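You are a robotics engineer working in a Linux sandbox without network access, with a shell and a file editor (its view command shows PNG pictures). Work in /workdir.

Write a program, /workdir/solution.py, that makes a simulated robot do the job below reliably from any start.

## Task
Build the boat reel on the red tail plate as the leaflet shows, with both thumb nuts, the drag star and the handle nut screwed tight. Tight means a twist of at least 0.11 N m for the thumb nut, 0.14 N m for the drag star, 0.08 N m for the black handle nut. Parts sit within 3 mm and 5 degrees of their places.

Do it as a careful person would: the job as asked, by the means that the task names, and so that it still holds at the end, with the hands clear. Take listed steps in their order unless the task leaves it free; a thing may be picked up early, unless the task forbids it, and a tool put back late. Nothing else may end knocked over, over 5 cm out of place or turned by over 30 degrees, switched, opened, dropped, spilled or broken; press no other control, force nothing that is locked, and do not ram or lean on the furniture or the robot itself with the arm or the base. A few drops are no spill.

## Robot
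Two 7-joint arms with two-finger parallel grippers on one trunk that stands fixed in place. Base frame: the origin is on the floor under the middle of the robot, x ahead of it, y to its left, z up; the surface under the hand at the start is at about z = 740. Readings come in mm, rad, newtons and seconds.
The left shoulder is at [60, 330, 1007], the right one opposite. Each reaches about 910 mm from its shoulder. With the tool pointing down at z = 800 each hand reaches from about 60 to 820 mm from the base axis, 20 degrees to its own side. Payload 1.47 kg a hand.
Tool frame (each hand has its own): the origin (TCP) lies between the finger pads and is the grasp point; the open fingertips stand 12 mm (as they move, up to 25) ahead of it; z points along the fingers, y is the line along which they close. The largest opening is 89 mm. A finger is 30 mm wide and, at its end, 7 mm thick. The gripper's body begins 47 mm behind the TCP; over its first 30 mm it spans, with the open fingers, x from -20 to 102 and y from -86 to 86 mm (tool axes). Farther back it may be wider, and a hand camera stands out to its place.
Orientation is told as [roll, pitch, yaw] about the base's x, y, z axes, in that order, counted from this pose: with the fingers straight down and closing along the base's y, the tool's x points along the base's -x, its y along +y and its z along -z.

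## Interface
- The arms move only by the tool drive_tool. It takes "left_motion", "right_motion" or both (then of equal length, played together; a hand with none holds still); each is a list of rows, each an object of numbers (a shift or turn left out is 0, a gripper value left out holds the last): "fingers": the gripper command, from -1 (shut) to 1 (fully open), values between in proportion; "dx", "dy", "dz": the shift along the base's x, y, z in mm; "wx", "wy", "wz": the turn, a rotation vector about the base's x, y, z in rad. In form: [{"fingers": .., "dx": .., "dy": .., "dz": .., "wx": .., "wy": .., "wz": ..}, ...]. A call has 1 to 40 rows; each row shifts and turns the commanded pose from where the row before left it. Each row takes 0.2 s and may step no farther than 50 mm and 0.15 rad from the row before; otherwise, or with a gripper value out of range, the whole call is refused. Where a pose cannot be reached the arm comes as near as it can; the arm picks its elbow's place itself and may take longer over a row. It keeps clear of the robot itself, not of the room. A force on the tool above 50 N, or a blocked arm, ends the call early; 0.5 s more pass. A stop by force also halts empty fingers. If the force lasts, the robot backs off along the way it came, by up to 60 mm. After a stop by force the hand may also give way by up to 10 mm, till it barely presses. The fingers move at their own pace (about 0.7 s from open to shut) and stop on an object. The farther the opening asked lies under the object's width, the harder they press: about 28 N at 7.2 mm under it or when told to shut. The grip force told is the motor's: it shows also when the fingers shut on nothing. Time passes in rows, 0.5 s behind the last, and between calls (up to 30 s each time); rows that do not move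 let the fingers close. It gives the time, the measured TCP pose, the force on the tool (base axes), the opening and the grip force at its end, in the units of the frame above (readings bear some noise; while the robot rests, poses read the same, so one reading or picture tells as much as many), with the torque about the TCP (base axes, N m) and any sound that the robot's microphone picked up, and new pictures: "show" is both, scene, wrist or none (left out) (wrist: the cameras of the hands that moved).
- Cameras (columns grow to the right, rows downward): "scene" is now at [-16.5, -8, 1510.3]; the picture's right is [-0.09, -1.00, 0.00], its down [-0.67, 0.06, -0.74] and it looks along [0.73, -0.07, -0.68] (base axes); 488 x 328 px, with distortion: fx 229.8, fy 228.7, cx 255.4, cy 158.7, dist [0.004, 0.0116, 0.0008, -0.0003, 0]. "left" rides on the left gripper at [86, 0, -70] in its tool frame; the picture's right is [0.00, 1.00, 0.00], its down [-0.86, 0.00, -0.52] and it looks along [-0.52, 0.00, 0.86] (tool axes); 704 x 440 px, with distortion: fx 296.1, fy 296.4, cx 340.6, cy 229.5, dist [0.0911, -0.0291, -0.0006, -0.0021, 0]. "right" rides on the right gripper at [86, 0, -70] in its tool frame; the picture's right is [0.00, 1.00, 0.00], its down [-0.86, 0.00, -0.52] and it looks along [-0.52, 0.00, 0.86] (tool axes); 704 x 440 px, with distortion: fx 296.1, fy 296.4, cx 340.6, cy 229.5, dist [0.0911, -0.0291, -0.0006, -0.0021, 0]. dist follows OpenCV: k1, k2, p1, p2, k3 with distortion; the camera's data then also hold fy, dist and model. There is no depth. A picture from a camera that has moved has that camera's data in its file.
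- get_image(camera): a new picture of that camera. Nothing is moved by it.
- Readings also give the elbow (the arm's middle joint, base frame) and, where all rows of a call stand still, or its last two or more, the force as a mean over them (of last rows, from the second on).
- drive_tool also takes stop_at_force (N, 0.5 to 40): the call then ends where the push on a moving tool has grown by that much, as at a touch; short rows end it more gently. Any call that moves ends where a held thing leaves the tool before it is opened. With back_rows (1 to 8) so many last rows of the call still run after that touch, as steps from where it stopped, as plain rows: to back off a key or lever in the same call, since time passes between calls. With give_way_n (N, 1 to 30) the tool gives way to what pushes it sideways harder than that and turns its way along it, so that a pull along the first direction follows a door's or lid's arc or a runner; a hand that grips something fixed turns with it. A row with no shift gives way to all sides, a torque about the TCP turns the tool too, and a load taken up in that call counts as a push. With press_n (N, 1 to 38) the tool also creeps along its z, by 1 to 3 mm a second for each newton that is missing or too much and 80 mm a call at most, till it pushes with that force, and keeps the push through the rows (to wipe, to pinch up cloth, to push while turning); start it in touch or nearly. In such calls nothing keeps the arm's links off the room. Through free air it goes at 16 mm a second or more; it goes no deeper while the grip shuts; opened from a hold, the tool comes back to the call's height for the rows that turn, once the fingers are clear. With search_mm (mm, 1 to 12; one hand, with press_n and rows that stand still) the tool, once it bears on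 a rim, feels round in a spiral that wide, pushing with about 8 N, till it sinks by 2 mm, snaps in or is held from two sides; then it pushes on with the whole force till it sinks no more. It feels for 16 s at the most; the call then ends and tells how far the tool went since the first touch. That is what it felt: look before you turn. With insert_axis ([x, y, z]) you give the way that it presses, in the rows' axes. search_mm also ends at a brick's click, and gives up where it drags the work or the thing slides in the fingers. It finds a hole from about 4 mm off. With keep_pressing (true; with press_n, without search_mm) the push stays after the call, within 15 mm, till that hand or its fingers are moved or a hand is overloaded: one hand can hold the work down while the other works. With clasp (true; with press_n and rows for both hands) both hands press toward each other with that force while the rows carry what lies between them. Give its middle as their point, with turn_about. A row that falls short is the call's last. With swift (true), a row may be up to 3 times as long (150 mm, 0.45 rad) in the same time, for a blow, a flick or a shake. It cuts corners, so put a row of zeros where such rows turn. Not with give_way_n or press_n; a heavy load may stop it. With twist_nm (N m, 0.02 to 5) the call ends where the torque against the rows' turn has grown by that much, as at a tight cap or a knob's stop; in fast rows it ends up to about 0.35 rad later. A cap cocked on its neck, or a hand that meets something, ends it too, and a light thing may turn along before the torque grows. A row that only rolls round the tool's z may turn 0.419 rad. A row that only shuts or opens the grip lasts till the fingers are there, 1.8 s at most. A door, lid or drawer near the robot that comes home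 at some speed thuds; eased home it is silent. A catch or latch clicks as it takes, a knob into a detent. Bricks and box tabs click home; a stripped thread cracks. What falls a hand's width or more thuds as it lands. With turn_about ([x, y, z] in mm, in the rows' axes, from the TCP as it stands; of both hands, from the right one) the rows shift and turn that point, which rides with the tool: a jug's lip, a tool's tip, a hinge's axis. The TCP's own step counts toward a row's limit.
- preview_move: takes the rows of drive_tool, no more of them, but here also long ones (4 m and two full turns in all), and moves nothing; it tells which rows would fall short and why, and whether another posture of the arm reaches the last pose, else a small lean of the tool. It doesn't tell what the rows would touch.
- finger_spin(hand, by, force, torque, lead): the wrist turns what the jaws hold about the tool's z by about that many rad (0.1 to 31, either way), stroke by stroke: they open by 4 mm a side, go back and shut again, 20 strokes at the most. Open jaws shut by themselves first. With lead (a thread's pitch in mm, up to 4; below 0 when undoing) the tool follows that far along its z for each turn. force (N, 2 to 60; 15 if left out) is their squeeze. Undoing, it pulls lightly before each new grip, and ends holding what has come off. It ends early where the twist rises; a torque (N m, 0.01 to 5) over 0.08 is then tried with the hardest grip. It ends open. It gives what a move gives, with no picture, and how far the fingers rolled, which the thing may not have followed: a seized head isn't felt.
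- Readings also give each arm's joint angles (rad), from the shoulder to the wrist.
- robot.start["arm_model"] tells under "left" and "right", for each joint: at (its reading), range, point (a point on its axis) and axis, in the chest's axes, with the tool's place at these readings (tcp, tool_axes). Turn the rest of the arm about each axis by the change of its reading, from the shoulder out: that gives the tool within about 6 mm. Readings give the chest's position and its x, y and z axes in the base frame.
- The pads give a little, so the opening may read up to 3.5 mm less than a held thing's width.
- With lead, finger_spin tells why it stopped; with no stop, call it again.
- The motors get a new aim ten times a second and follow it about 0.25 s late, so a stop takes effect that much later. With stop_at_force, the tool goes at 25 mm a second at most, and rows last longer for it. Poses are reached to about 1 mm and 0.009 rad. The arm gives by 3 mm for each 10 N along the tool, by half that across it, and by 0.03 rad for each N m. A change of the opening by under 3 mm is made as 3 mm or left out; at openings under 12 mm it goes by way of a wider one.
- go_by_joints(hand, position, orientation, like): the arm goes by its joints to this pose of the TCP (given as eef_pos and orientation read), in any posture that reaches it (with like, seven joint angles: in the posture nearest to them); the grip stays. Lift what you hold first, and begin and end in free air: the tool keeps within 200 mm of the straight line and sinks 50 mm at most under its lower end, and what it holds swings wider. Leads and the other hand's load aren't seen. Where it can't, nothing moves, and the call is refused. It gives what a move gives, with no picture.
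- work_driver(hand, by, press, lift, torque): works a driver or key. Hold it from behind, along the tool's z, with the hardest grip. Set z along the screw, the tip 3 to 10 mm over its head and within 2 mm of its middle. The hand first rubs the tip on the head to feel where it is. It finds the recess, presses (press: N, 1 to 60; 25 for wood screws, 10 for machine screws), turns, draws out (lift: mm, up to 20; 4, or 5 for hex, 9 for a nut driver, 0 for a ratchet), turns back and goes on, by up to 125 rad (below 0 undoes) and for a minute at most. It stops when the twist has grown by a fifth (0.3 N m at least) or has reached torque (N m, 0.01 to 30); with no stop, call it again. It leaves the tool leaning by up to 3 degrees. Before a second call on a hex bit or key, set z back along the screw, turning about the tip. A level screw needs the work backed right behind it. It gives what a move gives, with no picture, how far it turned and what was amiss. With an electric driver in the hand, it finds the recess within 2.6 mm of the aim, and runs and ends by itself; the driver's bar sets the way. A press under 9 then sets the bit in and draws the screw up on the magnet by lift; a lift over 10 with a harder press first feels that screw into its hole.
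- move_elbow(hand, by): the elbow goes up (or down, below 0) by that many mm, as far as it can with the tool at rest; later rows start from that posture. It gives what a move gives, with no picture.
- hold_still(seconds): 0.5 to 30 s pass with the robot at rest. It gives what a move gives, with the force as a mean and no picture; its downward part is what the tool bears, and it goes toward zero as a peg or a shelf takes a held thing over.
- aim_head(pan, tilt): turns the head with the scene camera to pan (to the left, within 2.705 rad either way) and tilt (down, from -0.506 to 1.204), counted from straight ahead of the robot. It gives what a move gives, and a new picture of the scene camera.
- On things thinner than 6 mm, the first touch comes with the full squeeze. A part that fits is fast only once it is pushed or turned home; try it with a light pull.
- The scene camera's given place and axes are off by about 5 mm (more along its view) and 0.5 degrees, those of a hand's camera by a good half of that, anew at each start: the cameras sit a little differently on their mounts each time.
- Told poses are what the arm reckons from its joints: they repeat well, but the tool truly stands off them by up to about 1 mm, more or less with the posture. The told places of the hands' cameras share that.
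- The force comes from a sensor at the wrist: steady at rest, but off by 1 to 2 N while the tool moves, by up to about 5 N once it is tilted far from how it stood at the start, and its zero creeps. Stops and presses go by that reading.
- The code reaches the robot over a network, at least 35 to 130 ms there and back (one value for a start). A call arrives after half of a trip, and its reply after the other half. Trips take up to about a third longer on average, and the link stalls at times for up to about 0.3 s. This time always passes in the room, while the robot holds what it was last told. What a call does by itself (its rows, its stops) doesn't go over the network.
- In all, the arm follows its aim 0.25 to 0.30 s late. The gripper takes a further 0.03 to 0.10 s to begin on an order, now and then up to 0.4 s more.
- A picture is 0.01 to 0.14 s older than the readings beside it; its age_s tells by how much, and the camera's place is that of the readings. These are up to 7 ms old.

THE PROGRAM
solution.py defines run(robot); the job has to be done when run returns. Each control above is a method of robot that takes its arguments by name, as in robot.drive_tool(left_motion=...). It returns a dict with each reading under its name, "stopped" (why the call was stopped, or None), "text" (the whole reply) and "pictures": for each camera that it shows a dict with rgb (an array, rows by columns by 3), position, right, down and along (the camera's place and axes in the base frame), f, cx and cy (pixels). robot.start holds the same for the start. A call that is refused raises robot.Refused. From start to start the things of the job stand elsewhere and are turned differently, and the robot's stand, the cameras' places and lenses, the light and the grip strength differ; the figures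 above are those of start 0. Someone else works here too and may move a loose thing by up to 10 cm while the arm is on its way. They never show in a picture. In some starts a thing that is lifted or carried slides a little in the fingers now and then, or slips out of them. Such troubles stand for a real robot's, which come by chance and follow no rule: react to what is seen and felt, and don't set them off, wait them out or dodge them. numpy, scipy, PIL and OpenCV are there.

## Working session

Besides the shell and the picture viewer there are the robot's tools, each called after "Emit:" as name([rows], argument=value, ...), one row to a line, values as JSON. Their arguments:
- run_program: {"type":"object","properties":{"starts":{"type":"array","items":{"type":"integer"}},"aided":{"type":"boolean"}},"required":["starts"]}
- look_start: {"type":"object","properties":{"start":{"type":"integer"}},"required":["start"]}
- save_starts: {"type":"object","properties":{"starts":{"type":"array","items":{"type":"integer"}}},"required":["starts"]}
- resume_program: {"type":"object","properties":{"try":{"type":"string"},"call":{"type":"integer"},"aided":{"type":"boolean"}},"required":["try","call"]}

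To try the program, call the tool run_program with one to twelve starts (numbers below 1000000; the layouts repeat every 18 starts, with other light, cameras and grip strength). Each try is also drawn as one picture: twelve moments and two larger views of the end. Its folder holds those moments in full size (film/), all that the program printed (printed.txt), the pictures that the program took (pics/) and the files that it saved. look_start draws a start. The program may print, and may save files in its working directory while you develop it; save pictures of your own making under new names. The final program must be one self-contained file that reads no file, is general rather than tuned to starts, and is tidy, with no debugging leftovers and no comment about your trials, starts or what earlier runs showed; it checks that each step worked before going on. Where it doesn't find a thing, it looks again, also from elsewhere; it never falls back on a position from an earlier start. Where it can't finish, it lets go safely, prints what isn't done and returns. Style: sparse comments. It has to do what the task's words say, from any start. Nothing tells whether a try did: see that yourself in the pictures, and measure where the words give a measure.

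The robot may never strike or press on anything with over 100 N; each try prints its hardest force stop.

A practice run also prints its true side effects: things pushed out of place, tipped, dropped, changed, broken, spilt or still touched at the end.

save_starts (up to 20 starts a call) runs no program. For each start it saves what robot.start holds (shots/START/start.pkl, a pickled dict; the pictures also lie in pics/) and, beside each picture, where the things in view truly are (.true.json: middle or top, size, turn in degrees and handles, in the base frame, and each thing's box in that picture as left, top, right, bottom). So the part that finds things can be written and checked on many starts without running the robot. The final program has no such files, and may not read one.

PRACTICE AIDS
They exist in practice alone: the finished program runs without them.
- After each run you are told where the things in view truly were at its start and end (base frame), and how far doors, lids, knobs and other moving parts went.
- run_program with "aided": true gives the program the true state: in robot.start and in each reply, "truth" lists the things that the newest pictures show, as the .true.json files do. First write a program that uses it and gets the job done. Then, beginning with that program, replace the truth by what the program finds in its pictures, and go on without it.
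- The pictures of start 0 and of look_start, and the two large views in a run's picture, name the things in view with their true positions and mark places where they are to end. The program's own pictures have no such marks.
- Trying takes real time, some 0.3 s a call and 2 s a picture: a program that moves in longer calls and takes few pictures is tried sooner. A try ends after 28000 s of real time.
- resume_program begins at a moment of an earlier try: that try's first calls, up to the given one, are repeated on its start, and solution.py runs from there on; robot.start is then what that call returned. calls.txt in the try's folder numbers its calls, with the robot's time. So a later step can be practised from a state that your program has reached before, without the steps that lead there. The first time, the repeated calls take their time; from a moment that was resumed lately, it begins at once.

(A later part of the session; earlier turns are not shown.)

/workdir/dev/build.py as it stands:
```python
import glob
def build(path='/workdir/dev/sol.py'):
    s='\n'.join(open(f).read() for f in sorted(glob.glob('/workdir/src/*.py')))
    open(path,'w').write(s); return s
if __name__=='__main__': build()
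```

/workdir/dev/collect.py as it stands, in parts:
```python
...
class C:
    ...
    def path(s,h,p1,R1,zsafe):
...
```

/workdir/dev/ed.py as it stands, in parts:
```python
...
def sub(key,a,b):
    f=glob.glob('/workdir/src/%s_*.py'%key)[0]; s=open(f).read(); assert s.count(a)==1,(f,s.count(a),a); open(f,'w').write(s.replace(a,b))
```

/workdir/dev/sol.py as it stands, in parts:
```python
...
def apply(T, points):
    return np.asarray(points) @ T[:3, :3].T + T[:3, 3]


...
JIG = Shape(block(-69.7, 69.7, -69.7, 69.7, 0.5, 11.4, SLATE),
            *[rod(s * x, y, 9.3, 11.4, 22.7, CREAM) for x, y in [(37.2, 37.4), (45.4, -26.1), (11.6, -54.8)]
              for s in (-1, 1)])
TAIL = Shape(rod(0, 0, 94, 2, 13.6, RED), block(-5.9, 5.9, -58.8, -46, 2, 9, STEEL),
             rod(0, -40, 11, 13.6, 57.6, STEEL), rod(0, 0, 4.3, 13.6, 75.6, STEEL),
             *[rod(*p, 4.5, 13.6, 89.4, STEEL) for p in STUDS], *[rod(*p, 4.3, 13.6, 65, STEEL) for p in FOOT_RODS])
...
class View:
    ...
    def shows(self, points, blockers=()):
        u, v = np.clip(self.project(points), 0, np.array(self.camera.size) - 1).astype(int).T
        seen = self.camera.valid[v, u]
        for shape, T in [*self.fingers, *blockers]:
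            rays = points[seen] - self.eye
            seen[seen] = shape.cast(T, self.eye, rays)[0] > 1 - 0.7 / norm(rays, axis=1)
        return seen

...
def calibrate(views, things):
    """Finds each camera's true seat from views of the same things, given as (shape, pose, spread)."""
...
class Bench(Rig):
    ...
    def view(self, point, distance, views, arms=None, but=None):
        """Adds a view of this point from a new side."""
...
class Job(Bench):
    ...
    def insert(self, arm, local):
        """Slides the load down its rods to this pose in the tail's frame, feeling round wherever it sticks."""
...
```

```bash
cd /workdir; cat src/g_bench.py
```

```text
# ---------------------------------------------------------------- the bench

NEAR_ROWS = [(540, 0), (600, 0.35), (660, 0.5)]


class Stuck(Exception):
    """A step can't be done."""


class Bench(Rig):
    """The robot with what it knows of the table: it finds the things and moves its hands among them."""

    def __init__(self, robot):
        super().__init__(robot)
        self.rng = np.random.default_rng(0)
        self.parts, self.built, self.loose = kit(), [], set()
        self.jig = self.tail = self.leaflet = self.busy = None
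        self.planks, self.area = [], ([330, -540], [900, 540])

    def things(self, but=None):
        return [(JIG, self.jig), (TAIL, self.tail), (LEAFLET_ROOM, self.leaflet),
                *[(p.shape, p.pose) for p in self.parts if p is not but and p.pose is not None]]

    def blockers(self, but=None):
        return self.things(but) + self.planks

    def room(self, but=None):
        jig, *things = self.things(but)
        room = Room([jig, *self.planks], things)
        if not self.planks:
            room.heights[:] = 95
        return room

    def over_jig(self, point):
        return abs(apply(inv(self.jig), point)[:2]).max() < JIG.corners[:, 0].max()

    def choice(self):
        """The arms, each with the cost of bringing it in."""
        return [(arm, 0.7 * (arm is not self.busy)) for arm in self.arms]

    # ------------------------------------------------------------ moving

    def go(self, arm, goal, opening=None, look=False):
        """Takes a hand to the goal through free air, with the other out of the way. Returns whether it got there."""
        if self.busy is not arm:
            self.retire()
        self.busy = arm
        for attempt in range(3):
            path = route(arm, goal, self.room(), opening or arm.opening)
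            if path and self.fly({arm: path}, opening, look):
                error = twist_of(inv(goal) @ arm.tool)
                if norm(error[:3]) < 3 and norm(error[3:]) < 0.03:
                    return True
            if arm.held and not arm.held.fills(arm.opening) or attempt and not path:
                break
            if attempt == 1 or not path:
                self.retire()
                self.busy = arm
        return False

    def retire(self):
        """Sends the working arm home."""
        arm, self.busy = self.busy, None
        if arm:
            path = route(arm, arm.home, self.room(), arm.opening)
            self.fly({arm: path or line(arm.aim, shift(-30, 0, 100) @ arm.aim, 30)})
            if not path or abs(arm.joints[2]) > 0.9 or norm((arm.tool - arm.home)[:3, 3]) > 5:
                self.unwind(arm)

    def view(self, point, distance, views, arms=None, but=None):
        """Adds a view of this point from a new side."""
        eyes = [view.eye for view in views]
        for _ in range(3):
            arm, T = viewpoint(arms or self.choice(), point, distance, self.room(), self.blockers(but), eyes, self.rng)
            if arm and self.go(arm, T, 89, look=True):
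                return views.extend(self.views)
            eyes += [apply(T, EYE)] if arm else []
            distance += 30

    # ------------------------------------------------------------ finding

    def sweep(self, rows, aside=0):
        """Views of the table from above, by both hands, from rows given as the cameras' x and lean."""
        self.retire()
        tops = [apply(p.pose, p.shape.corners)[:, 2].max() for p in self.built]
        views, height = [], max(1030, max(tops) + 165) if tops else 1000
        for i, (x, lean) in enumerate(rows):
            for ys in [(420, 80), (250, 250), (80, 420)][::1 if i % 2 == 0 else -1]:
                paths = {}
                for arm, y in zip(self.arms, ys):
                    T = tool_pose((0, 0, 0), (0, -lean, 0), pi)
                    T = shift(*[x, arm.side * y + aside, height] - apply(T, EYE)) @ T
                    paths[arm] = line(arm.aim, T, 55, 0.3, arm.winding(T))
                self.fly(paths, 13, look=True)
                views += self.views
        return views

    def clear_hands(self):
        self.fly({arm: line(arm.aim, shift(-60, 0, 40) @ arm.aim, 55) for arm in self.arms})
        self.fly({arm: line(arm.aim, arm.home, 55, 0.3, arm.winding(arm.home)) for arm in self.arms}, 89)
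        for arm in self.arms:
            if abs(arm.joints[2]) > 0.9:
                self.unwind(arm)

    def survey(self):
        """Finds the jig, the leaflet, the boards and the parts, and sets the cameras right on the way."""
        for arm in self.arms:
            self.unwind(arm)
        for aside in (0, 45, -45):
            views = self.sweep(NEAR_ROWS, aside)
            for arm in self.arms:
                arm.camera.balance([view for view in views[:6] if view.camera is arm.camera])
            stand = find_fixture(STAND, SLATE, Sight(views, self.area), self.rng)
            if stand is not None:
                views += self.sweep([(stand[0, 3] + 115, 0.5)], aside)
            self.clear_hands()
            if stand is not None and self.find_fixtures(stand, views):
                return identify(self.parts, Sight(views, self.area, self.things()), self.rng)
        raise Stuck("the jig with the tail plate, its boards and the leaflet can't be found")

    def find_fixtures(self, stand, views):
        place = stand[:3, 3]
        self.area, self.planks = (place[:2] - [345, 620], place[:2] + [330, 620]), []
        near = [view for view, _ in Sight(views, self.area).of(place, 70, 6)]
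        self.jig = max((stand @ T for T in yaws(4)), key=lambda T: edge_fit(JIG, T, near)[0])
        self.tail = self.jig @ shift(z=BOARD)
        self.leaflet = find_fixture(LEAFLET, CREAM, Sight(views, self.area, self.things()[:2]), self.rng)
        if self.leaflet is None:
            return False
        close = []
        for arm in self.arms:
            own = []
            for _ in range(4):
                self.view(place + 40 * UP, 180, own, [(arm, 0)], TAIL)
            close += own
        self.jig, self.tail = calibrate(close, [(JIG, self.jig, [3, 3, 0.3, 0.003, 0.003, 0.02]),
                                                (TAIL, self.tail, [3, 3, 0.3, 0.003, 0.003, 0.03])])
        for view in views:
            view.place()
        if edge_fit(TAIL, self.tail, close, [(JIG, self.jig)])[0] < 0.4:
            return False
        spread = [5, 5, 0.1, 1e-4, 1e-4, 0.05]
        self.leaflet = max((refine(LEAFLET, self.leaflet @ shift(y=y), views, spread, self.things()[:2], (6, 3))
                            for y in (-10, 0, 10)), key=lambda T: edge_fit(LEAFLET, T, views, self.things()[:2])[0])
        sight = Sight(views, self.area, self.things())
        planks = [(shape, find_fixture(shape, PINE, sight, self.rng, side)) for side, shape in PLANKS.items()]
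        if all(T is not None for _, T in planks):
            self.planks = planks
        return bool(self.planks)

    def find(self, part):
        """Makes sure of a loose part's pose, searching the whole table again where it has to."""
        for aside in (45, -45, 20, -20, 0):
            if part.pose is None:
                views = self.sweep([*NEAR_ROWS, (self.jig[0, 3] + 115, 0.5)], aside)
                self.clear_hands()
                loose = [p for p in self.parts if p not in self.built]
                for p in loose:
                    p.pose = None
                identify(loose, Sight(views, self.area, self.things()), self.rng)
                missing = [p for p in loose if p.shape is part.shape and p.pose is None]
                if missing:
                    near = [view for view, _ in Sight(views, self.area).of(self.tail[:3, 3] + 50 * UP, 70, 8)]
                    identify(missing, ReelSight(near, self.area, self.things(), part), self.rng)
            if part.pose is not None and self.inspect(part):
                return
        raise Stuck(f"the {part.name} can't be found")

    def inspect(self, part):
        """Looks closely at where a part should lie. Where it isn't there, looks for it in the same pictures."""
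        middle, views = apply(part.pose, part.shape.centre), []
        for count in range(1, 5):
            self.view(middle, 130 + part.shape.radius, views, but=part)
            if count < 2:
                continue
            known = views, self.area, self.things(part)
            sight = ReelSight(*known, part) if self.over_jig(middle) else Sight(*known)
            shown, places = sight.of(middle, part.shape.radius), middle + self.rng.normal(size=(2400, 3)) * 4
            found = matches(part, sight, shown, places, self.blockers(part), self.rng, 2) if len(shown) > 1 else []
            best = next((match for match in found if match.sound), None)
            if best and (count > 2 or best.upright and not part.blind):
                part.pose = best.pose
                return True
            if not best and len(shown) > 2:
                break
        part.pose = None
        self.update(views)
        return False

    def update(self, views):
        """Forgets the loose parts that these views speak against, and looks in them for all that are missing."""
        loose = [p for p in self.parts if p not in self.built]
        for part in loose:
            if part.pose is not None and self.absent(part, views):
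                part.pose = None
        identify(loose, Sight(views, self.area, self.things()), self.rng)

    def absent(self, part, views):
        T = refine(part.shape, part.pose, views, [2, 2, 0.5, 0.01, 0.01, 0.03], self.blockers(part), (4,))
        share, count = edge_fit(part.shape, T, views, self.blockers(part))
        return share < 0.3 and count > 15

    def refit_reel(self, views, load=()):
        """Follows the tail plate, which has some play in the jig."""
        riders = [(p.shape, p.pose) for p in self.built if p.shape in (SPOOL, BRIDGE, COVER)]
        others = [(p.shape, p.pose) for p in self.built if p.shape not in (SPOOL, BRIDGE, COVER)]
        back = level(TAIL, self.tail, self.jig[2, 3] + BOARD) @ inv(self.tail)
        T = refine(TAIL, back @ self.tail, views, [0.6, 0.6, 0.05, 1e-4, 1e-4, 0.004], [(JIG, self.jig), *others, *load],
                   (5, 3), riders=[(shape, back @ P) for shape, P in riders])
        for part in self.built:
            part.pose = T @ inv(self.tail) @ part.pose
        self.tail = T

    def free_spot(self, part, aside=0):
        """A place on the table near the robot, about this far to its left, with room round it."""
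        spots = np.mgrid[390:500:15, aside - 200:aside + 201:20, TABLE:TABLE + 1].reshape(3, -1).T
        cloud = self.room(part).cloud[::3, :2]
        gaps = np.array([norm(cloud - spot[:2], axis=1).min() for spot in spots])
        return spots[np.argmax(np.minimum(gaps, 60 + part.shape.radius) - 0.1 * norm(spots[:, :2] - [450, aside], axis=1))]
```

```bash
cd /workdir; cat src/h_job.py; cat solution.py | tail -60
```

```text
# ---------------------------------------------------------------- the job

FIRST_TURN = 1.6    # rad that a nut is turned to start it
LAST_TURN = 1.7     # rad that the hand turns on, at most, once a nut has borne its twist
BEARING = 0.055     # a twist that a running nut doesn't put up


class Job(Bench):
    def build(self):
        self.survey()
        for part in self.parts:
            self.fit(part)
            twins = [p for p in self.built if p.shape is THUMB_NUT]
            if part in twins[1:]:
                for nut in twins:
                    self.check_tight(nut)
        self.square_crank()

    def check_tight(self, nut):
        """Goes over a nut once more, since tightening its twin may have eased it."""
        self.built.remove(nut)
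        if self.screw(nut, 0):
            return self.built.append(nut)
        self.fit(nut)

    def fit(self, part):
        """Puts a part in its place, however often it has to be found and taken anew."""
        shunned, height, parked = [], None, 0
        for _ in range(14):
            if height is None:
                self.find(part)
            plan, height = self.plan(part, shunned, parked), None
            if not plan:
                part.pose = None
            elif not self.pick(part, plan):
                shunned.append(plan.start @ plan.grasp)
            elif plan.parks:
                parked += 1
                self.set_down(plan.arm, plan.goal)
            else:
                shunned.append(plan.start @ plan.grasp)
                height = self.deliver(part, plan)
                if height is not None and (self.screw(part, height) if part.thread else abs(height) < 2):
                    return self.built.append(part)
                if part.thread:
                    height = None
        raise Stuck(f"the {part.name} won't go into its place")

    def deliver(self, part, plan):
        """Takes a held part to its rods. Returns how far over its seat it is left there; None if it is elsewhere."""
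        arm, seat = plan.arm, self.tail @ part.seat
        if self.insert(arm, inv(self.tail) @ plan.goal):
            if part.thread:
                self.let_go_of_nut(arm)
                return part.thread.travel
            self.release(arm)
            return self.height_on_rod(part, (part.pose - seat)[2, 3])
        self.put_aside(arm)
        return self.height_on_rod(part, part.rise - 8) if norm((part.pose - seat)[:2, 3]) < 10 else None

    # ------------------------------------------------------------ picking and placing

    def plan(self, part, shunned, parked):
        """The best way straight to the part's seat or, if that is much worse, to a spot where it stands better."""
        room, seat, spot = self.room(part), self.tail @ part.seat, self.free_spot(part)
        steepest = 25 if part.thread else 60
        direct = plan_move(part, self.choice(), room, partial(to_seat, part, seat, room.near(seat[:3, 3], 330)),
                           np.radians(np.arange(-steepest, steepest + 1, 5)), shunned, 25)
        if direct and (direct.cost < 9 + 4 * parked or tilt_of(part.pose) < 0.1 and norm(part.pose[:3, 3] - spot) < 80):
            return direct
        best, limit = direct, direct.cost - 7 if direct else 35
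        for aside in (0, 250, -250):
            spot = self.free_spot(part, aside)
            staged = plan_move(part, self.choice(), room, partial(to_table, part, spot, room.near(spot, 330)),
                               np.radians(np.arange(-180, 180, 6)), shunned, limit)
            if staged:
                best, staged.parks, limit = staged, True, staged.cost - 2
                if tilt_of(staged.goal) < 1:
                    break
        return best

    def pick(self, part, plan):
        """Grasps and lifts the part. Returns whether it is held."""
        arm, opening = plan.arm, part.width + SPARE + 3
        if not self.go(arm, plan.start @ plan.grasp @ shift(z=-BACK), opening, look=True):
            return False
        blockers = self.blockers(part)
        start = refine(part.shape, plan.start, self.views, [1, 1, 0.1, 1e-4, 1e-4, 0.01 if part.spins else 1e-4],
                       blockers, (4, 3))
        share, count = edge_fit(part.shape, start, self.views, blockers)
        if share < 0.35 and count > 15:
            return False
        goal = start @ plan.grasp
        if self.slide(arm, goal @ shift(z=-22), 5, 5):
            arm.trim()
            self.slide(arm, goal, 2.5, 4)
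        error = (inv(arm.tool) @ goal)[:3, 3]
        if norm(error) < 3:
            self.fingers(arm, 0)
            if abs(arm.opening - part.width) < 3.5:
                arm.held, arm.grip, part.pose = part, shift(error[0], 0, error[2]) @ inv(plan.grasp), None
                self.slide(arm, shift(z=35) @ arm.aim, 5)
                return self.holding(arm)
            self.fingers(arm, max(opening, arm.opening + 6))
        self.slide(arm, goal @ shift(z=-BACK), 10)
        return False

    def holding(self, arm):
        """Whether the load is still there; if not, it is to be looked for under the hand."""
        part = arm.held
        if part and not part.fills(arm.opening):
            T = arm.tool @ arm.grip
            part.pose, arm.held = shift(z=TABLE + 15 - apply(T, part.shape.centre)[2]) @ T, None
            self.fingers(arm, part.width + SPARE)       # they may have shut on a rod
            self.slide(arm, shift(z=30) @ arm.aim, 10, look=True)
        return arm.held is not None

    def release(self, arm):
        part, arm.held = arm.held, None
        part.pose = arm.tool @ arm.grip
        self.fingers(arm, part.width + SPARE)
        self.slide(arm, arm.aim @ shift(z=-BACK), 7, look=True)

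    def set_down(self, arm, goal):
        if self.go(arm, shift(z=25) @ goal @ inv(arm.grip), look=True):
            self.refit_grip(arm)
            self.slide(arm, shift(z=25) @ goal @ inv(arm.grip), 5)
            self.slide(arm, shift(z=-1) @ goal @ inv(arm.grip), 2, 3)
            if self.holding(arm):
                self.release(arm)
        elif self.holding(arm):
            self.slide(arm, shift(z=TABLE - arm.aim[2, 3]) @ arm.aim, 4, 3)
            self.release(arm)

    def put_aside(self, arm):
        if self.holding(arm):
            part, spot = arm.held, self.free_spot(arm.held)
            goal = to_table(part, spot, self.room(), arm, arm.tool @ arm.grip, inv(arm.grip))[1]
            self.set_down(arm, shift(*spot) if goal is None else goal)

    def refit_grip(self, arm, trust=0.25):
        """Sees how the load sits in the fingers; that it slid or tipped there must fit better by trust."""
        part, T = arm.held, arm.tool @ arm.grip
        closing, spin = arm.grip[1, :3], 0.003 if part.spins else 1e-4
        frame = T @ shift(*part.grip[:2], np.mean(part.grip[2:])) @ turn(z=np.arctan2(-closing[0], closing[1]))
        best = refine(part.shape, T, self.views, [0.6, 0.3, 0.05, 1e-4, 1e-4, spin], frame=frame)
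        bar = edge_fit(part.shape, best, self.views)[0] + trust
        for slid, tipped in itertools.product((0, 3, 6), (0, -0.12, 0.12)) if bar < 0.85 else ():
            start = frame @ shift(z=-slid) @ turn(y=tipped) @ inv(frame) @ T
            P = refine(part.shape, start, self.views, [1.5, 0.3, 0.7, 0.004, 0.06, 5 * spin], frame=frame)
            bar, best = max((bar, best), (edge_fit(part.shape, P, self.views)[0], P), key=lambda option: option[0])
        arm.grip = inv(arm.tool) @ best

    # ------------------------------------------------------------ seating

    def insert(self, arm, local):
        """Slides the load down its rods to this pose in the tail's frame, feeling round wherever it sticks."""
        part = arm.held
        tip, end = part.tip - local[2, 3], part.thread.travel if part.thread else 0

        def tool(height, nudge, yaw=0):
            return shift(*nudge, height) @ self.tail @ local @ about((*part.grip[:2], 0), turn(z=yaw)) @ inv(arm.grip)

        if not self.go(arm, tool(tip + 8, (0, 0)), look=True):
            return False
        height, lowest, misses = tip + 8, tip, 0
        while misses < 20 and self.holding(arm):
            on_rod = lowest < tip
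            if not on_rod and misses in (0, 10):
                self.refit_grip(arm, 0.05 if misses else 0.25)
                self.refit_reel(self.views, [(part.shape, arm.tool @ arm.grip)])
                middle, k = np.zeros(2), 0
            nudge = middle + (0.55 if on_rod else 0.9) * np.sqrt(k) * np.array([np.cos(2.4 * k), np.sin(2.4 * k)])
            yaw = 0.022 * (0, 1, -1, 0, 2, -2)[misses % 6] * (part.shape is COVER)
            self.slide(arm, tool(height, nudge, yaw), 3)
            if not on_rod:
                arm.trim()
                self.slide(arm, tool(height - 1, nudge, yaw), 3)
                free = arm.force
            self.slide(arm, tool(end - 2.5, nudge, yaw), 1.2, min(4 + misses, 8) if on_rod else 3.5)
            height = (inv(self.tail @ local) @ arm.tool @ arm.grip)[2, 3]
            if height > tip + 2.5:
                arm.grip, height = inv(arm.tool) @ shift(z=tip - height) @ arm.tool @ arm.grip, tip
            may_drop = misses > 7 and height < tip - 8 and part.spins != 1
            if height < end + (2.8 if part.thread else 3.5) or may_drop:
                if not part.thread or self.bites(arm, free, height < tip - 6):
                    return self.holding(arm)
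            elif height < lowest - 2.5:
                lowest, middle, misses, k = height, nudge, 0, 0
            if not self.holding(arm):
                break
            height, misses, k = height + (2.5 if lowest < tip else 4), misses + 1, k + 1
            self.slide(arm, tool(height, nudge, yaw), 2, look=misses == 10)
            push = (arm.force - free)[:2]
            if lowest < tip and norm(push) > 1.5:
                middle, k = nudge + unit(push) * min(0.35 * norm(push), 1.1), 0
        if arm.held:
            self.slide(arm, shift(z=tip + 15 - height) @ arm.aim, 4)
        return False

    def caught(self, arm, free):
        """Whether a rod holds the load against a light push to either side."""
        rest, pushes = shift(z=0.3 * (arm.force - free)[2]) @ arm.aim, []
        for side in (-1, 1):
            self.slide(arm, shift(0, 2.5 * side, 0.7) @ rest, 1.3)
            pushes.append(side * (free - arm.force)[1])
        self.slide(arm, rest, 1.3)
        return min(pushes) > 1.2

    def bites(self, arm, free, on_rod):
        """Starts a nut on its thread, and tries it with a light pull."""
        on_rod = on_rod or self.caught(arm, free)
        axis = (arm.tool @ arm.grip)[:3, 3]
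        self.stroke(arm, axis, FIRST_TURN, 0.13, 1)
        if on_rod:
            return True
        self.slide(arm, shift(z=2 + 0.3 * (arm.force - free)[2]) @ arm.aim, 1)
        if arm.force[2] < free[2] - 1.2:
            return self.slide(arm, shift(z=-2) @ arm.aim, 1)
        self.stroke(arm, axis, -FIRST_TURN, 0.13)
        return False

    def height_on_rod(self, part, highest):
        """How far over its seat the pictures show a part; None if they don't show it on its rods."""
        views, blockers = list(self.views), self.blockers(part)
        seat = self.tail @ part.seat
        seat = seat @ turn(z=yaw_of(inv(seat) @ part.pose) * (part.spins != 1))
        for _ in range(3):
            options = []
            for height in np.arange(0, max(highest, 0) + 4, 3):
                T = refine(part.shape, shift(z=height) @ seat, views, [0.4, 0.4, 1, 0.01, 0.01, 0.01], blockers, (3,))
                options.append((edge_fit(part.shape, T, views, blockers)[0] + 0.1 * (height == 0), T))
            share, T = max(options, key=lambda option: option[0])
            height = (inv(seat) @ T)[2, 3]
            if share > 0.55 and (abs(height) < 2 or len(views) > 2):
                part.pose = shift(z=height * (abs(height) >= 2)) @ seat
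                return height
            self.view(apply(seat, part.shape.centre), 150, views, but=part)
        part.pose = None
        self.update(views)
        return None

    # ------------------------------------------------------------ screwing

    def stroke(self, arm, axis, angle, step, sink=0, **options):
        """Turns the hand clockwise about an upright axis. Returns the angle that it went."""
        start, before, count = arm.aim, arm.tool, int(abs(angle) / step) + 1
        path = [shift(z=-sink * u) @ about(axis, turn(z=-angle * u)) @ start for u in np.arange(1, count + 1) / count]
        self.drive({arm: path + path[-1:]}, swift=step > 0.14, **options)
        return angle / 2 + wrap(yaw_of(before @ inv(arm.tool)) - angle / 2)

    def let_go_of_nut(self, arm):
        part, arm.held = arm.held, None
        seat = self.tail @ part.seat
        part.pose = shift(z=part.thread.travel) @ seat @ turn(z=yaw_of(inv(seat) @ arm.tool @ arm.grip))
        self.fingers(arm, part.width + SPARE)
        self.slide(arm, shift(z=part.rise) @ arm.aim, 6)

    def screw(self, part, height):
        """Screws home a nut that stands this high on its thread. Returns whether it has stayed on its rod."""
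        for _ in range(3):
            if self.run_down(part, height, *self.reach_for_nut(part)):
                self.loose.discard(part)
                return True
            height = self.height_on_rod(part, part.thread.travel)
            if height is None:
                return False
            height -= 1.5
        self.loose.add(part)
        return True

    def reach_for_nut(self, part):
        """Brings a hand over a nut. Returns the arm, its grasp, its yaw, and the yaws that a stroke runs between."""
        seat, arms = self.tail @ part.seat, self.choice()
        while strokes := plan_strokes(part, seat, arms, self.room(part).near(seat[:3, 3], 330)):
            arm, grasp, first, last = strokes
            for yaw in (first, (first + last) / 2):
                yaw -= (yaw - yaw_of(inv(seat) @ part.pose)) % part.pace
                if self.go(arm, shift(z=part.rise) @ seat @ turn(z=yaw) @ grasp, part.width + SPARE, look=True):
                    self.refit_reel(self.views, [(part.shape, part.pose)])
                    return arm, grasp, yaw, first, last
            arms = [option for option in arms if option[0] is not arm]
        raise Stuck(f"no hand gets at the {part.name} to turn it")

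    def run_down(self, part, height, arm, grasp, yaw, first, last):
        """Turns a nut home, stroke by stroke. Returns whether it bore the twist that makes it tight."""
        thread, seat = part.thread, self.tail @ part.seat
        left, firm, extra = 2 * pi * thread.turns * height / thread.travel - FIRST_TURN, False, 0
        self.slide(arm, seat @ turn(z=yaw) @ grasp, 2, 4)
        while firm or left > -6 * pi:
            free, idle = arm.force, arm.twist(seat[:3, 3])
            self.fingers(arm, 0)
            if not part.fills(arm.opening):
                self.fingers(arm, part.width + SPARE)
                break
            seat[:2, 3] += np.clip(0.08 * (arm.force - free)[:2], -0.5, 0.5)
            if firm:
                angle, twist = self.tighten(arm, seat[:3, 3], min(yaw - last, LAST_TURN), thread.twist, idle)
                firm = twist > BEARING
                extra = firm * (extra + angle if twist < thread.twist else LAST_TURN)
            else:
                step = 0.05 if left - (yaw - last) < 0.5 * pi else 0.28
                angle = self.stroke(arm, seat[:3, 3], yaw - last, step, twist_nm=thread.least + 0.02)
                firm = bool(self.stopped)
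            left, yaw, bound = left - angle, yaw - angle, arm.force
            self.fingers(arm, part.width + SPARE)
            if extra > LAST_TURN - 0.2:
                break
            seat[:2, 3] += np.clip(0.05 * (bound - arm.force)[:2], -0.5, 0.5)
            back = (first - yaw) // part.pace * part.pace * (not firm or yaw - last < LAST_TURN)
            arm.trim()
            self.fly({arm: [seat @ turn(z=yaw + u * back) @ grasp for u in np.linspace(0, 1, int(back / 0.36) + 2)]})
            yaw += back
        part.pose = self.tail @ part.seat @ turn(z=yaw)
        self.slide(arm, shift(z=part.rise + 10) @ arm.aim, 6)
        return extra > 0

    def tighten(self, arm, axis, most, twist, idle):
        """Turns a nut on in short steps, till it bears this twist at rest or the pads have slipped round it.

        A stop by twist springs back and eases the nut. Returns the angle and the greatest twist.
        """
        angle = borne = 0
        while angle < most - 0.08 and borne < twist and (angle < 0.6 or borne > BEARING):
            angle += max(self.stroke(arm, axis, 0.08, 0.05), 0.02)
            borne = max(borne, arm.twist(axis) - idle)
        return angle, borne

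    # ------------------------------------------------------------ ending

    def crank_yaw(self, crank):
        """How far the pictures show the crank turned from its place."""
        views = []
        for _ in range(2):
            self.view(apply(crank.pose, CRANK.centre), 160, views, but=crank)
        self.refit_reel(views)
        seat, blockers = self.tail @ crank.seat, self.blockers(crank)
        fits = [refine(CRANK, seat @ T, views, [0.4, 0.4, 0.5, 0.01, 0.03, 0.06], blockers, (5, 3), seat) for T in yaws(60)]
        yaw = yaw_of(inv(seat) @ max(fits, key=lambda T: edge_fit(CRANK, T, views, blockers)[0]))
        crank.pose = seat @ turn(z=yaw)
        return yaw

    def square_crank(self):
        """Where the crank has swung aside, nudges it back by its knob."""
        crank = self.parts[-2]
        for _ in range(12):
            yaw = self.crank_yaw(crank)
            if abs(yaw) < 0.05:
                return
            seat, room = self.tail @ crank.seat, self.room(crank)
            aim = yaw - np.clip(yaw, -0.4, 0.4)
            tools = [seat @ turn(z=aim) @ shift(*KNOB, 45) @ T @ DOWN for T in yaws(2)]
            _, arm, T = min(((extra + arm.strain(T) + way_cost(arm, T, room, Hand(17, 70)), arm, T)
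                             for arm, extra in self.choice() for T in tools), key=lambda option: option[0])
            if self.go(arm, T @ shift(z=-35), 70) and self.slide(arm, T, 3, 4):
                self.fingers(arm, 17)
                self.fingers(arm, 40)
                crank.pose = seat @ turn(z=aim)
            self.slide(arm, shift(z=35) @ arm.aim, 7)
        raise Stuck("the crank won't point the way that the leaflet shows")

    def finish(self):
        for arm in self.arms:
            self.put_aside(arm)
        self.retire()


def run(robot):
    job = Job(robot)
    try:
        job.build()
        print("The reel is built.", *[f"The {part.name} isn't tight." for part in job.loose])
    except Exception as reason:
        print(f"Stopped: {reason}. Not fitted:", ", ".join(p.name for p in job.parts if p not in job.built) or "none")
    try:
        job.finish()
    except Exception as reason:
        print(f"The hands could not be taken clear: {reason}")
import sys; sys.path.insert(0,'/workdir/dev')
import wrap as W, sol, pickle
from sol import *
from rec import Rec
def run(robot):
    R=W.R=Rec(robot,617)
    R.note(robot.start['text'])
    R.start={**robot.start,'pictures':pickle.load(open('/workdir/shots/0/start.pkl','rb'))['pictures']}
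    j=Job(R); W.restore(j,pickle.load(open('/workdir/runs/027_start95/ck617.pkl','rb')))
    a=j.busy=j.arms[1]; a.aim=a.tool; p=j.parts[-1]; p.pose=None
    j.drive({a:[a.aim]*3},look=True)
    j.slide(a,shift(z=-2)@a.aim,1,look=True)
    j.drive({a:[a.aim]},p.width+SPARE,look=True)
    j.slide(a,shift(z=18)@a.aim,6,look=True)
    j.drive({a:[a.aim]*3})
    views=[]
    for k in range(6): j.view(apply(j.tail,(0,0,60)),170,views)
    pickle.dump(W.state(j),open('ck%d.pkl'%R.n,'wb'))
```

```bash
cd /workdir; cat /tmp/cal.py; cat /tmp/dry.py; cat dev/wrap.py; cat dev/mk.sh dev/mkself.py dev/ed.py; nproc; free -g
```

```text
import sys; sys.path.insert(0,'/workdir/dev')
from recon import *
import sol,time
sol.identify=lambda *a:None
W.note=lambda *a:None
for run in sys.argv[1:]:
    j=recon(run); fs=pics(run)[2:]
    show=lambda t:print(run[4:],t,'tail',W.f(j.tail[:3,3]),'y%.1f'%np.degrees(yaw_of(j.tail)),'jig y%.1f'%np.degrees(yaw_of(j.jig)),'|',' | '.join(W.f(a.camera.fix*[1,1,1,1e3,1e3,1e3,1e3]) for a in j.arms),flush=True)
    show('now ')
    sweep=[view_of(j,f,13) for f in fs[:24]]; close=[view_of(j,f,89) for f in fs[24:32]]
    print('    edges',['%.2f'%edge_fit(TAIL,j.tail,[v],[(JIG,j.jig)])[0] for v in close],['%.2f'%edge_fit(JIG,j.jig,[v],[(TAIL,j.tail)])[0] for v in close])
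    near=[v for v in sweep if v.shows(apply(j.jig,JIG.prisms[0].corners)).mean()>0.7]
    for a in j.arms: a.camera.fix=np.zeros(7)
    j.jig,j.tail=calibrate(close+near,[(JIG,j.jig,[3,3,0.3,0.003,0.003,0.02]),(TAIL,j.tail,[3,3,0.3,0.003,0.003,0.03])]); show('+%d  '%len(near))
    print('    edges',['%.2f'%edge_fit(TAIL,j.tail,[v],[(JIG,j.jig)])[0] for v in close],['%.2f'%edge_fit(JIG,j.jig,[v],[(TAIL,j.tail)])[0] for v in close])
# dry run of screw() on a kinematic fake robot
import sys; sys.path.insert(0,'/workdir/dev')
from scene import *
import sol
class Kin:
    start=Fake.start; Refused=ValueError
    def __init__(s): s.T={}; s.w={'left':89,'right':89}; s.turned=0; s.seat=0; s.k=0; s.slip=1; s.t=0; s.n=0
    def reply(s,stopped=None,show='none'):
        r=dict(s.start); r['stopped']=stopped; r['pictures']={h:s.start['pictures'][h] for h in s.moved} if show=='wrist' else {}
        for h,T in s.T.items():
            a=next(a for a in s.job.arms if a.name==h)
            r[h+'_eef_pos']=T[:3,3]; r[h+'_orientation']=Rotation.from_matrix((T@DOWN)[:3,:3]).as_euler('xyz'); r[h+'_gripper_width']=s.w[h]; r[h+'_joint angles']=[0,0,0,0,0,1,a.side*a.posture(T)[1]]; r[h+'_wrist_torque']=[0,0,min(s.slip,max(0.02,(s.turned-s.seat)*s.k))*(s.w[h]<=s.width)]
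        return r
    def drive_tool(s,show,**k):
        s.moved=[h for h in s.T if h+'_motion' in k]; s.n+=1; s.t+=0.6
        for h in s.moved:
            assert 1<=len(k[h+'_motion'])<=40
            for row in k[h+'_motion']:
                d=np.array([row[c] for c in('dx','dy','dz')]); w=np.array([row[c] for c in('wx','wy','wz')]); m=3 if k.get('swift') else 1; s.t+=0.2
                assert norm(d)<=50*m and norm(w)<=0.15*m,(d,w,k.keys())
                if 'fingers' in row: s.w[h]=max(44.4*(row['fingers']+1),s.width); s.t+=0.5
                T=s.T[h]; s.T[h]=pose(T[:3,3]+d,(turn(*w)@T)[:3,:3])
                if s.k and s.w[h]<=s.width and s.job.arms[h=='right'].held is None:
                    s.turned-=w[2]
                    if 'twist_nm' in k and (s.turned-s.seat)*s.k>k['twist_nm']: s.turned+=w[2]; return s.reply('twist',show)
        return s.reply(None,show)
    def go_by_joints(s,hand,**k): s.T[hand]=next(a for a in s.job.arms if a.name==hand).home; return s.reply()
for run in ('007_start1','007_start9'):
    j=job_of(run); K=j.robot=Kin(); K.job=j; K.T={a.name:a.home for a in j.arms}
    j.refit_reel=lambda *a:None; j.refit_grip=lambda *a:None; j.find=lambda p:None; j.height_on_rod=lambda p,h:(setattr(p,'pose',j.tail@p.seat),0)[1]
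    sol.refine=lambda s,T,*a,**k:T; sol.edge_fit=lambda *a:(1,99)
    if '9' in run: j.parts[3].pose=shift(719,38,740); j.parts[-1].pose=shift(578,-330,740)
    sd=j.set_down
    def set_down(arm,goal):
        p=arm.held; sd(arm,goal); p.pose=level(p.shape,goal,TABLE) if tilt_of(goal)<0.6 else goal
    j.set_down=set_down
    ps=sol.plan_strokes
    def pl(*a,ps=ps):
        r=ps(*a); print('   strokes',r[0].name,(a[1]@r[1])[:3,3].round(1),np.degrees(r[2]-r[3]).round()); return r
    if '1' in run[-1]: sol.plan_strokes=pl
    b=j.bites; j.bites=lambda a,w,o:b(a,w,True)
    for p in j.parts:
        K.width=p.width; t=K.t; c=time.time(); n=K.n
        if p.thread: K.turned=1.6; K.seat=2*pi*(6.95 if 'handle' in p.name else 5.92); K.k,K.slip={'t':(0.32,0.15),'d':(0.55,9),'h':(9,0.2)}[p.name[0]]
        j.fit(p); print(p.name,'robot %.0f s, %d calls, cpu %.0f'%(K.t-t,K.n-n,time.time()-c), '%.3f'%((K.turned-K.seat)*K.k) if p.thread else '')
    Y=[0.6,0.2,0]
    def cy(c): y=Y.pop(0); c.pose=j.tail@c.seat@turn(z=y); K.turned=K.seat; print('crank',y); return y
    j.crank_yaw=cy; j.square_crank(); print(Y)
    j.finish()
"""Dev wrapper: logs calls and internal steps, checkpoints the Job, supports resume."""
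import sys,os,pickle,time,json,traceback,shutil
for k in ('OMP_NUM_THREADS','OPENBLAS_NUM_THREADS'): os.environ[k]='1'
sys.path.insert(0,'/workdir/dev')
import numpy as np, cv2
cv2.setNumThreads(1)
import sol
from sol import *
from rec import Rec
np.set_printoptions(precision=1,suppress=True,linewidth=220)
TN={'spool':'yellow spool','foot':'reel foot','pillar':'frame pillar','bridge plate':'bridge plate','pinion':'steel pinion','main gear':'brass main gear','drag washer':'black drag washer','spacer':'brass spacer','side cover':'red side cover','thumb nut':'thumb nut','drag star':'drag star','crank':'crank handle','handle nut':'black handle nut'}
R=None; TRUTH=[[]]; JOB=[None]
def note(*a): R.note('#',*a)
def f(v,d=1): return ' '.join('%.*f'%(d,a) for a in np.ravel(v))
def terr(p,T):
    if T is None: return 'None'
    c=apply(T,p.shape.centre); s='[%s] t%.0f y%.0f'%(f(c),np.degrees(tilt_of(T)),np.degrees(yaw_of(T)))
    ts=[t for t in TRUTH[0] if t['name']==TN[p.name]]
    if not ts: return s
    t=min(ts,key=lambda t:norm(t['centre']-c))
    return s+' TRUE d[%s] t%d y%d z%.0f'%(f(t['centre']-c),t['tilt'],np.degrees(wrap(np.radians(t['yaw']+(0 if p.spins==5 else 90)))),t['foot_top_z'][0])
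def desc(arm,T):
    l,y=lean_and_yaw(T); sp,ro,be=arm.posture(T); return '[%s ln%.0f sp%.0f ro%.1f]'%(f(T[:3,3],0),np.degrees(norm(l)),sp,ro)
def state(j):
    ix=lambda p:None if p is None else j.parts.index(p)
    d={k:v for k,v in j.__dict__.items() if k not in('robot','parts','built','planks','arms','busy','views','rng')}
    return dict(d=d,poses=[p.pose for p in j.parts],built=[ix(p) for p in j.built],planks=[T for _,T in j.planks],busy=j.busy and j.busy.name,rng=j.rng,
        arms=[dict(aim=a.aim,fix=a.camera.fix,white=a.camera.white,held=ix(a.held),grip=a.grip) for a in j.arms])
def restore(j,s):
    j.__dict__.update(s['d']); j.rng=s['rng']
    for p,T in zip(j.parts,s['poses']): p.pose=T
    j.built=[j.parts[i] for i in s['built']]; j.planks=list(zip(PLANKS.values(),s['planks']))
    for a,t in zip(j.arms,s['arms']):
        a.aim,a.grip=t['aim'],t['grip']; a.camera.fix,a.camera.white=t['fix'],t['white']; a.held=None if t['held'] is None else j.parts[t['held']]
        if a.name==s['busy']: j.busy=a
def hook(cls,name,after=None,before=None):
    if not hasattr(cls,name): return
    g=getattr(cls,name)
    def h(*a,**k):
        b=before(*a,**k) if before else None; t=time.process_time()
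        r=g(*a,**k)
        if after:
            try: after(r,b,time.process_time()-t,*a,**k)
            except Exception: note('hook error',name,traceback.format_exc())
        return r
    setattr(cls,name,h)
def ck(j,p):
    R.tag=p.name.replace(' ','_'); pickle.dump(state(j),open('ck%d.pkl'%R.n,'wb')); note('FIT',p.name,'call',R.n)
    if len(j.built)>=STOP[0]: raise Stuck('dev stop')
STOP=[99]
def take(j,reply):
    if reply.get('pictures') and 'truth' in reply: TRUTH[0]=reply['truth']
    if 'out of reach' in reply['text']: note('REACH',[f(a.joints,2) for a in j.arms if a is j.busy])
def tail_err(j):
    ts=[t for t in TRUTH[0] if t['name']=='tail plate']
    return '[%s] y%.1f'%(f(j.tail[:3,3]),np.degrees(yaw_of(j.tail)))+(' TRUE %s y%d z%d'%(f(np.array(ts[0]['centre'][:2])+[0,6],0),ts[0]['yaw']+90,ts[0]['foot_top_z'][0]) if ts else '')
hook(Job,'fit',before=ck)
hook(Rig,'take',before=take)
hook(Job,'survey',lambda r,b,t,j:[note('SURVEY %.0fs'%t,tail_err(j),*[f(a.camera.fix*[1,1,1,1e3,1e3,1e3,1e3]) for a in j.arms])]+[note('  ',p.name,terr(p,p.pose)) for p in j.parts])
hook(Job,'inspect',lambda r,b,t,j,p:note('INSPECT %.0fs'%t,p.name,r,terr(p,p.pose)))
hook(Job,'plan',lambda P,b,t,j,p,*a:note('PLAN NONE') if not P else note('PLAN %.0fs'%t,p.name,P.arm.name,'PARK' if P.parks else '','c%.1f'%P.cost,desc(P.arm,P.start@P.grasp),desc(P.arm,P.goal@P.grasp),'goal z%.0f t%.0f'%(P.goal[2,3],np.degrees(tilt_of(P.goal))),'tipz %.1f'%apply(P.grasp,(0,0,tip_of(p.width)))[2]))
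hook(Job,'pick',lambda r,b,t,j,p,P:note('PICK',r))
hook(Job,'go',lambda r,b,t,j,a,T,*x,**k:r or note('GO FAILED',desc(a,T),f(a.joints,2)))
hook(Job,'refit_grip',lambda r,b,t,j,a,*x:note('GRIP moved',f(twist_of(inv(b)@a.grip)*[1,1,1,57,57,57]),'e%.2f n%.0f'%edge_fit(a.held.shape,a.tool@a.grip,j.views),terr(a.held,a.tool@a.grip)),lambda j,a,*x:a.grip)
hook(Job,'refit_reel',lambda r,b,t,j,*x:note('REEL',tail_err(j)))
hook(Job,'insert',lambda r,b,t,j,a,L:note('INSERT',r,a.held and 'h%.1f'%(inv(j.tail@a.held.seat)@a.tool@a.grip)[2,3]))
hook(Job,'height_on_rod',lambda r,b,t,j,p,*a:note('HEIGHT',r,terr(p,p.pose)))
hook(Job,'screw',lambda r,b,t,j,p,*a:note('SCREWED',r,terr(p,p.pose)))
hook(Job,'bites',lambda r,b,t,j,a,w,o:note('BITES',r,'w%.1f'%w[2],o))
hook(Job,'caught',lambda r,b,t,j,a,w:note('CAUGHT',r,'h%.1f'%(inv(j.tail@a.held.seat)@a.tool@a.grip)[2,3]))
def slid(r,b,t,j,a,goal,step,force=None,**k):
    if step==1.2 and a.held: note('peck h%.1f'%(inv(j.tail@a.held.seat)@a.tool@a.grip)[2,3],'at',f(((inv(j.tail@a.held.seat)@a.tool@a.grip))[:2,3]),'F',f(a.force),'' if r else 'STOP')
hook(Job,'slide',slid)
hook(Job,'crank_yaw',lambda r,b,t,j,p:note('CRANK %.1f %.0fs'%(np.degrees(r),t),terr(p,p.pose),tail_err(j)))
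def skew(deg):
    g=Job.insert
    Job.insert=lambda j,a,L:g(j,a,L@turn(z=np.radians(deg)) if a.held.name=='crank' else L)
    h=Job.height_on_rod
    def hr(j,p,x):
        if p.name!='crank': return h(j,p,x)
        s=p.seat; p.seat=s@turn(z=np.radians(deg)); r=h(j,p,x); p.seat=s; return r
    Job.height_on_rod=hr
hook(Job,'stroke',lambda r,b,t,j,a,ax,an,st,*x,**k:note('stroke %.2f/%.2f'%(r,an),st,k.get('twist_nm',''),'STOP' if j.stopped else '',f(ax[:2]),'F',f(a.force)))
hook(Job,'tighten',lambda r,b,t,j,*a:note('TIGHTEN %.2f rad %.3f'%r))
def traced(name):
    g=getattr(Job,name)
    def h(j):
        try: return g(j)
        except Exception: note(traceback.format_exc()); raise
    setattr(Job,name,h)
traced('build'); traced('finish')
hook(sol,'plan_strokes',lambda S,b,t,p,seat,*a:note('STROKES',S and (S[0].name,'%.0f deg'%np.degrees(S[2]-S[3]),desc(S[0],seat@turn(z=S[2])@S[1]))))
def main(robot,ckpt=None,stop=99,skews={}):
    global R
    n=int(os.getcwd().split('start')[-1].split('/')[0] or 0)
    if n in skews: skew(skews[n])
    STOP[0]=stop
    R=Rec(robot,int(ckpt.split('/ck')[1]) if ckpt else 0)
    if ckpt:
        R.start={**robot.start,'pictures':pickle.load(open('/workdir/shots/0/start.pkl','rb'))['pictures']}
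        hook(Job,'__init__',lambda r,b,t,j,*a:restore(j,pickle.load(open('/workdir/runs/%s.pkl'%ckpt,'rb'))))
    try: sol.run(R)
    except Exception: note(traceback.format_exc()); print(traceback.format_exc()[-600:])
    note('END cpu %.0f'%time.process_time())
#!/bin/bash
# mk.sh [args for wrap.main]
cd /workdir; python3 dev/build.py; python3 -m pyflakes dev/sol.py 2>/dev/null
printf "import sys; sys.path.insert(0,'/workdir/dev')\nimport wrap\ndef run(robot): wrap.main(robot,%s)\n" "$1" > solution.py
"""Writes a self-contained solution.py with the logging wrapper embedded."""
import sys; sys.path.insert(0,'/workdir/dev')
from build import build
sol=build(); rec=open('/workdir/dev/rec.py').read(); wrap=open('/workdir/dev/wrap.py').read().replace("sys.path.insert(0,'/workdir/dev')\n","")
rec=rec[:rec.index('def stream')]
a=wrap.index('    if ckpt:\n'); b=wrap.index('    try: sol.run(R)'); wrap=wrap[:a]+wrap[b:]
open('/workdir/solution.py','w').write(f'''import os, sys, types
for k in ('OMP_NUM_THREADS','OPENBLAS_NUM_THREADS'): os.environ[k]='1'
def load(name, source):
    sys.modules[name] = module = types.ModuleType(name)
    exec(compile(source, name, 'exec'), module.__dict__)
    return module
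load('sol', {sol!r})
load('rec', {rec!r})
wrap = load('wrap', {wrap!r})
def run(robot): wrap.main(robot,{sys.argv[1] if sys.argv[1:] else ''})
''')
import glob
def sub(key,a,b):
    f=glob.glob('/workdir/src/%s_*.py'%key)[0]; s=open(f).read(); assert s.count(a)==1,(f,s.count(a),a); open(f,'w').write(s.replace(a,b))
2
               total        used        free      shared  buff/cache   available
Mem:               3           0           3           0           0           3
Swap:              0           0           0
```

```bash
cd /workdir; python3 - <<'E'
import sys; sys.path.insert(0,'dev')
from ed import sub
sub('g',"""        self.jig, self.tail = calibrate(close, [(JIG, self.jig, [3, 3, 0.3, 0.003, 0.003, 0.02]),
                                                (TAIL, self.tail, [3, 3, 0.3, 0.003, 0.003, 0.03])])
""","""        far = [view for view in views if view.shows(apply(self.jig, JIG.prisms[0].corners)).mean() > 0.7]
        self.jig, self.tail = calibrate(close + far, [(JIG, self.jig, [3, 3, 0.3, 0.003, 0.003, 0.02]),
                                                      (TAIL, self.tail, [3, 3, 0.3, 0.003, 0.003, 0.03])])
""")
E
python3 dev/build.py; python3 -m pyflakes dev/sol.py; time python3 /tmp/dry.py 2>&1 | tail -50; cat dev/recon.py dev/scene.py; ls runs | tail -40
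```

```text
spool robot 32 s, 12 calls, cpu 9 
foot robot 58 s, 23 calls, cpu 6 
pillar robot 36 s, 12 calls, cpu 4 
pillar robot 37 s, 13 calls, cpu 4 
bridge plate robot 27 s, 11 calls, cpu 1 
pinion robot 24 s, 11 calls, cpu 2 
main gear robot 32 s, 12 calls, cpu 1 
drag washer robot 29 s, 12 calls, cpu 3 
spacer robot 34 s, 13 calls, cpu 1 
side cover robot 32 s, 12 calls, cpu 2 
   strokes right [626.  -50.  861.1] 120.0
thumb nut robot 197 s, 111 calls, cpu 5 0.661
   strokes right [554.  -50.4 861.1] 120.0
thumb nut robot 196 s, 111 calls, cpu 5 0.658
   strokes right [590.1 -73.2 868.2] 225.0
drag star robot 144 s, 60 calls, cpu 1 0.234
crank robot 25 s, 11 calls, cpu 0 
   strokes left [590.1 -73.2 900.1] 225.0
handle nut robot 152 s, 64 calls, cpu 1 0.387
crank 0.6
crank 0.2
crank 0
[]
spool robot 32 s, 12 calls, cpu 11 
foot robot 34 s, 13 calls, cpu 1 
pillar robot 34 s, 12 calls, cpu 6 
pillar robot 33 s, 12 calls, cpu 2 
bridge plate robot 27 s, 11 calls, cpu 2 
pinion robot 26 s, 11 calls, cpu 2 
main gear robot 35 s, 13 calls, cpu 4 
drag washer robot 30 s, 12 calls, cpu 3 
spacer robot 30 s, 12 calls, cpu 1 
side cover robot 32 s, 12 calls, cpu 2 
   strokes right [729.8 -48.8 862.9] 98.0
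thumb nut robot 239 s, 136 calls, cpu 8 0.664
   strokes right [654.4 -48.8 861.2] 120.0
thumb nut robot 197 s, 111 calls, cpu 5 0.660
   strokes right [690.4 -71.8 868.3] 225.0
drag star robot 168 s, 70 calls, cpu 3 0.240
crank robot 25 s, 11 calls, cpu 0 
   strokes right [690.4 -71.8 900.2] 225.0
handle nut robot 149 s, 63 calls, cpu 1 0.378
crank 0.6
crank 0.2
crank 0
[]
"""Rebuilds a Job checkpoint from the pictures of a tidy run: recon.py RUN BUILT CALL"""
import sys,glob,os,json,pickle; sys.path.insert(0,'/workdir/dev')
import wrap as W
from sol import *
class Note:
    def note(s,*a): print(*a)
W.R=Note()
class Fake: start=pickle.load(open('/workdir/shots/0/start.pkl','rb'))
MOUNT=None
def pics(run):
    fs=[f for f in glob.glob(f'/workdir/runs/{run}/pics/*.png') if 'scene' not in f]
    return sorted(fs,key=lambda f:(int(os.path.basename(f).split('_')[0]),f))
def view_of(j,f,opening):
    p=json.load(open(f[:-3]+'json')); p['rgb']=cv2.imread(f)[...,::-1].copy()
    arm=j.arms['right' in os.path.basename(f)]
    s=Fake.start['pictures'][arm.name]; cam=lambda p:pose(p['position'],np.array([p['right'],p['down'],p['along']]).T)
    a=Arm(arm.name,Fake.start) if not hasattr(arm,'t0') else None
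    if a: arm.t0=a.tool
    return View(arm.camera,p,cam(p)@inv(cam(s))@arm.t0,opening)
def recon(run):
    j=Job(Fake()); fs=pics(run)[2:]; it=iter(fs)
    j.unwind=lambda a:None; j.clear_hands=lambda:None
    j.sweep=lambda rows,aside=0:[view_of(j,next(it),13) for _ in range(6*len(rows))]
    j.view=lambda point,d,views,*a,**k:views.append(view_of(j,next(it),89))
    j.survey()
    for k in('unwind','clear_hands','sweep','view'): del j.__dict__[k]
    return j
if __name__=='__main__':
    run,n,call=sys.argv[1],int(sys.argv[2]),int(sys.argv[3])
    j=recon(run)
    for p in j.parts[:n]: p.pose=j.tail@p.seat; j.built.append(p)
    for a in j.arms: a.aim=a.home
    pickle.dump(W.state(j),open(f'/workdir/runs/{run}/ck{call}.pkl','wb'))
import sys,time,pickle; sys.path.insert(0,'/workdir/dev')
from data import *
SC=pickle.load(open('/workdir/dev/scenes.pkl','rb'))
class Fake:
    start=pickle.load(open('/workdir/shots/0/start.pkl','rb'))
def job_of(run):
    s=SC[run]; j=Job(Fake()); j.jig,j.tail,j.leaflet=s['jig'],s['tail'],s['leaflet']; j.planks=[(PLANKS[k],T) for k,T in s['planks'].items()]
    j.area=(j.jig[:2,3]-[345,620],j.jig[:2,3]+[330,620])
    for p,T in zip(j.parts,s['poses']): p.pose=T
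    for a in j.arms: a.aim=a.tool=a.home; a.joints=np.array([-0.23,0.2,0,1.8,0,1.2,-0.2])
    return j
def desc(arm,T):
    l,y=lean_and_yaw(T); sp,ro,be=arm.posture(T); return '[%s ln%.0f sp%.0f ro%.1f]'%(' '.join('%.0f'%v for v in T[:3,3]),np.degrees(norm(l)),sp,ro)
020_start31
021_start10
021_start28
022_start54
022_start55
022_start56
022_start57
022_start58
022_start59
022_start61
022_start63
022_start68
022_start71
023_start34
023_start59
024_start59
024_start68
025_start59
025_start68
026_start76
026_start78
026_start80
026_start81
026_start82
026_start83
026_start84
026_start85
026_start87
026_start88
027_start104
027_start107
027_start90
027_start91
027_start92
027_start93
027_start94
027_start95
027_start97
027_start99
028_start95
python3.13: No module named pyflakes

real	1m38.343s
user	1m34.143s
sys	0m1.097s
```

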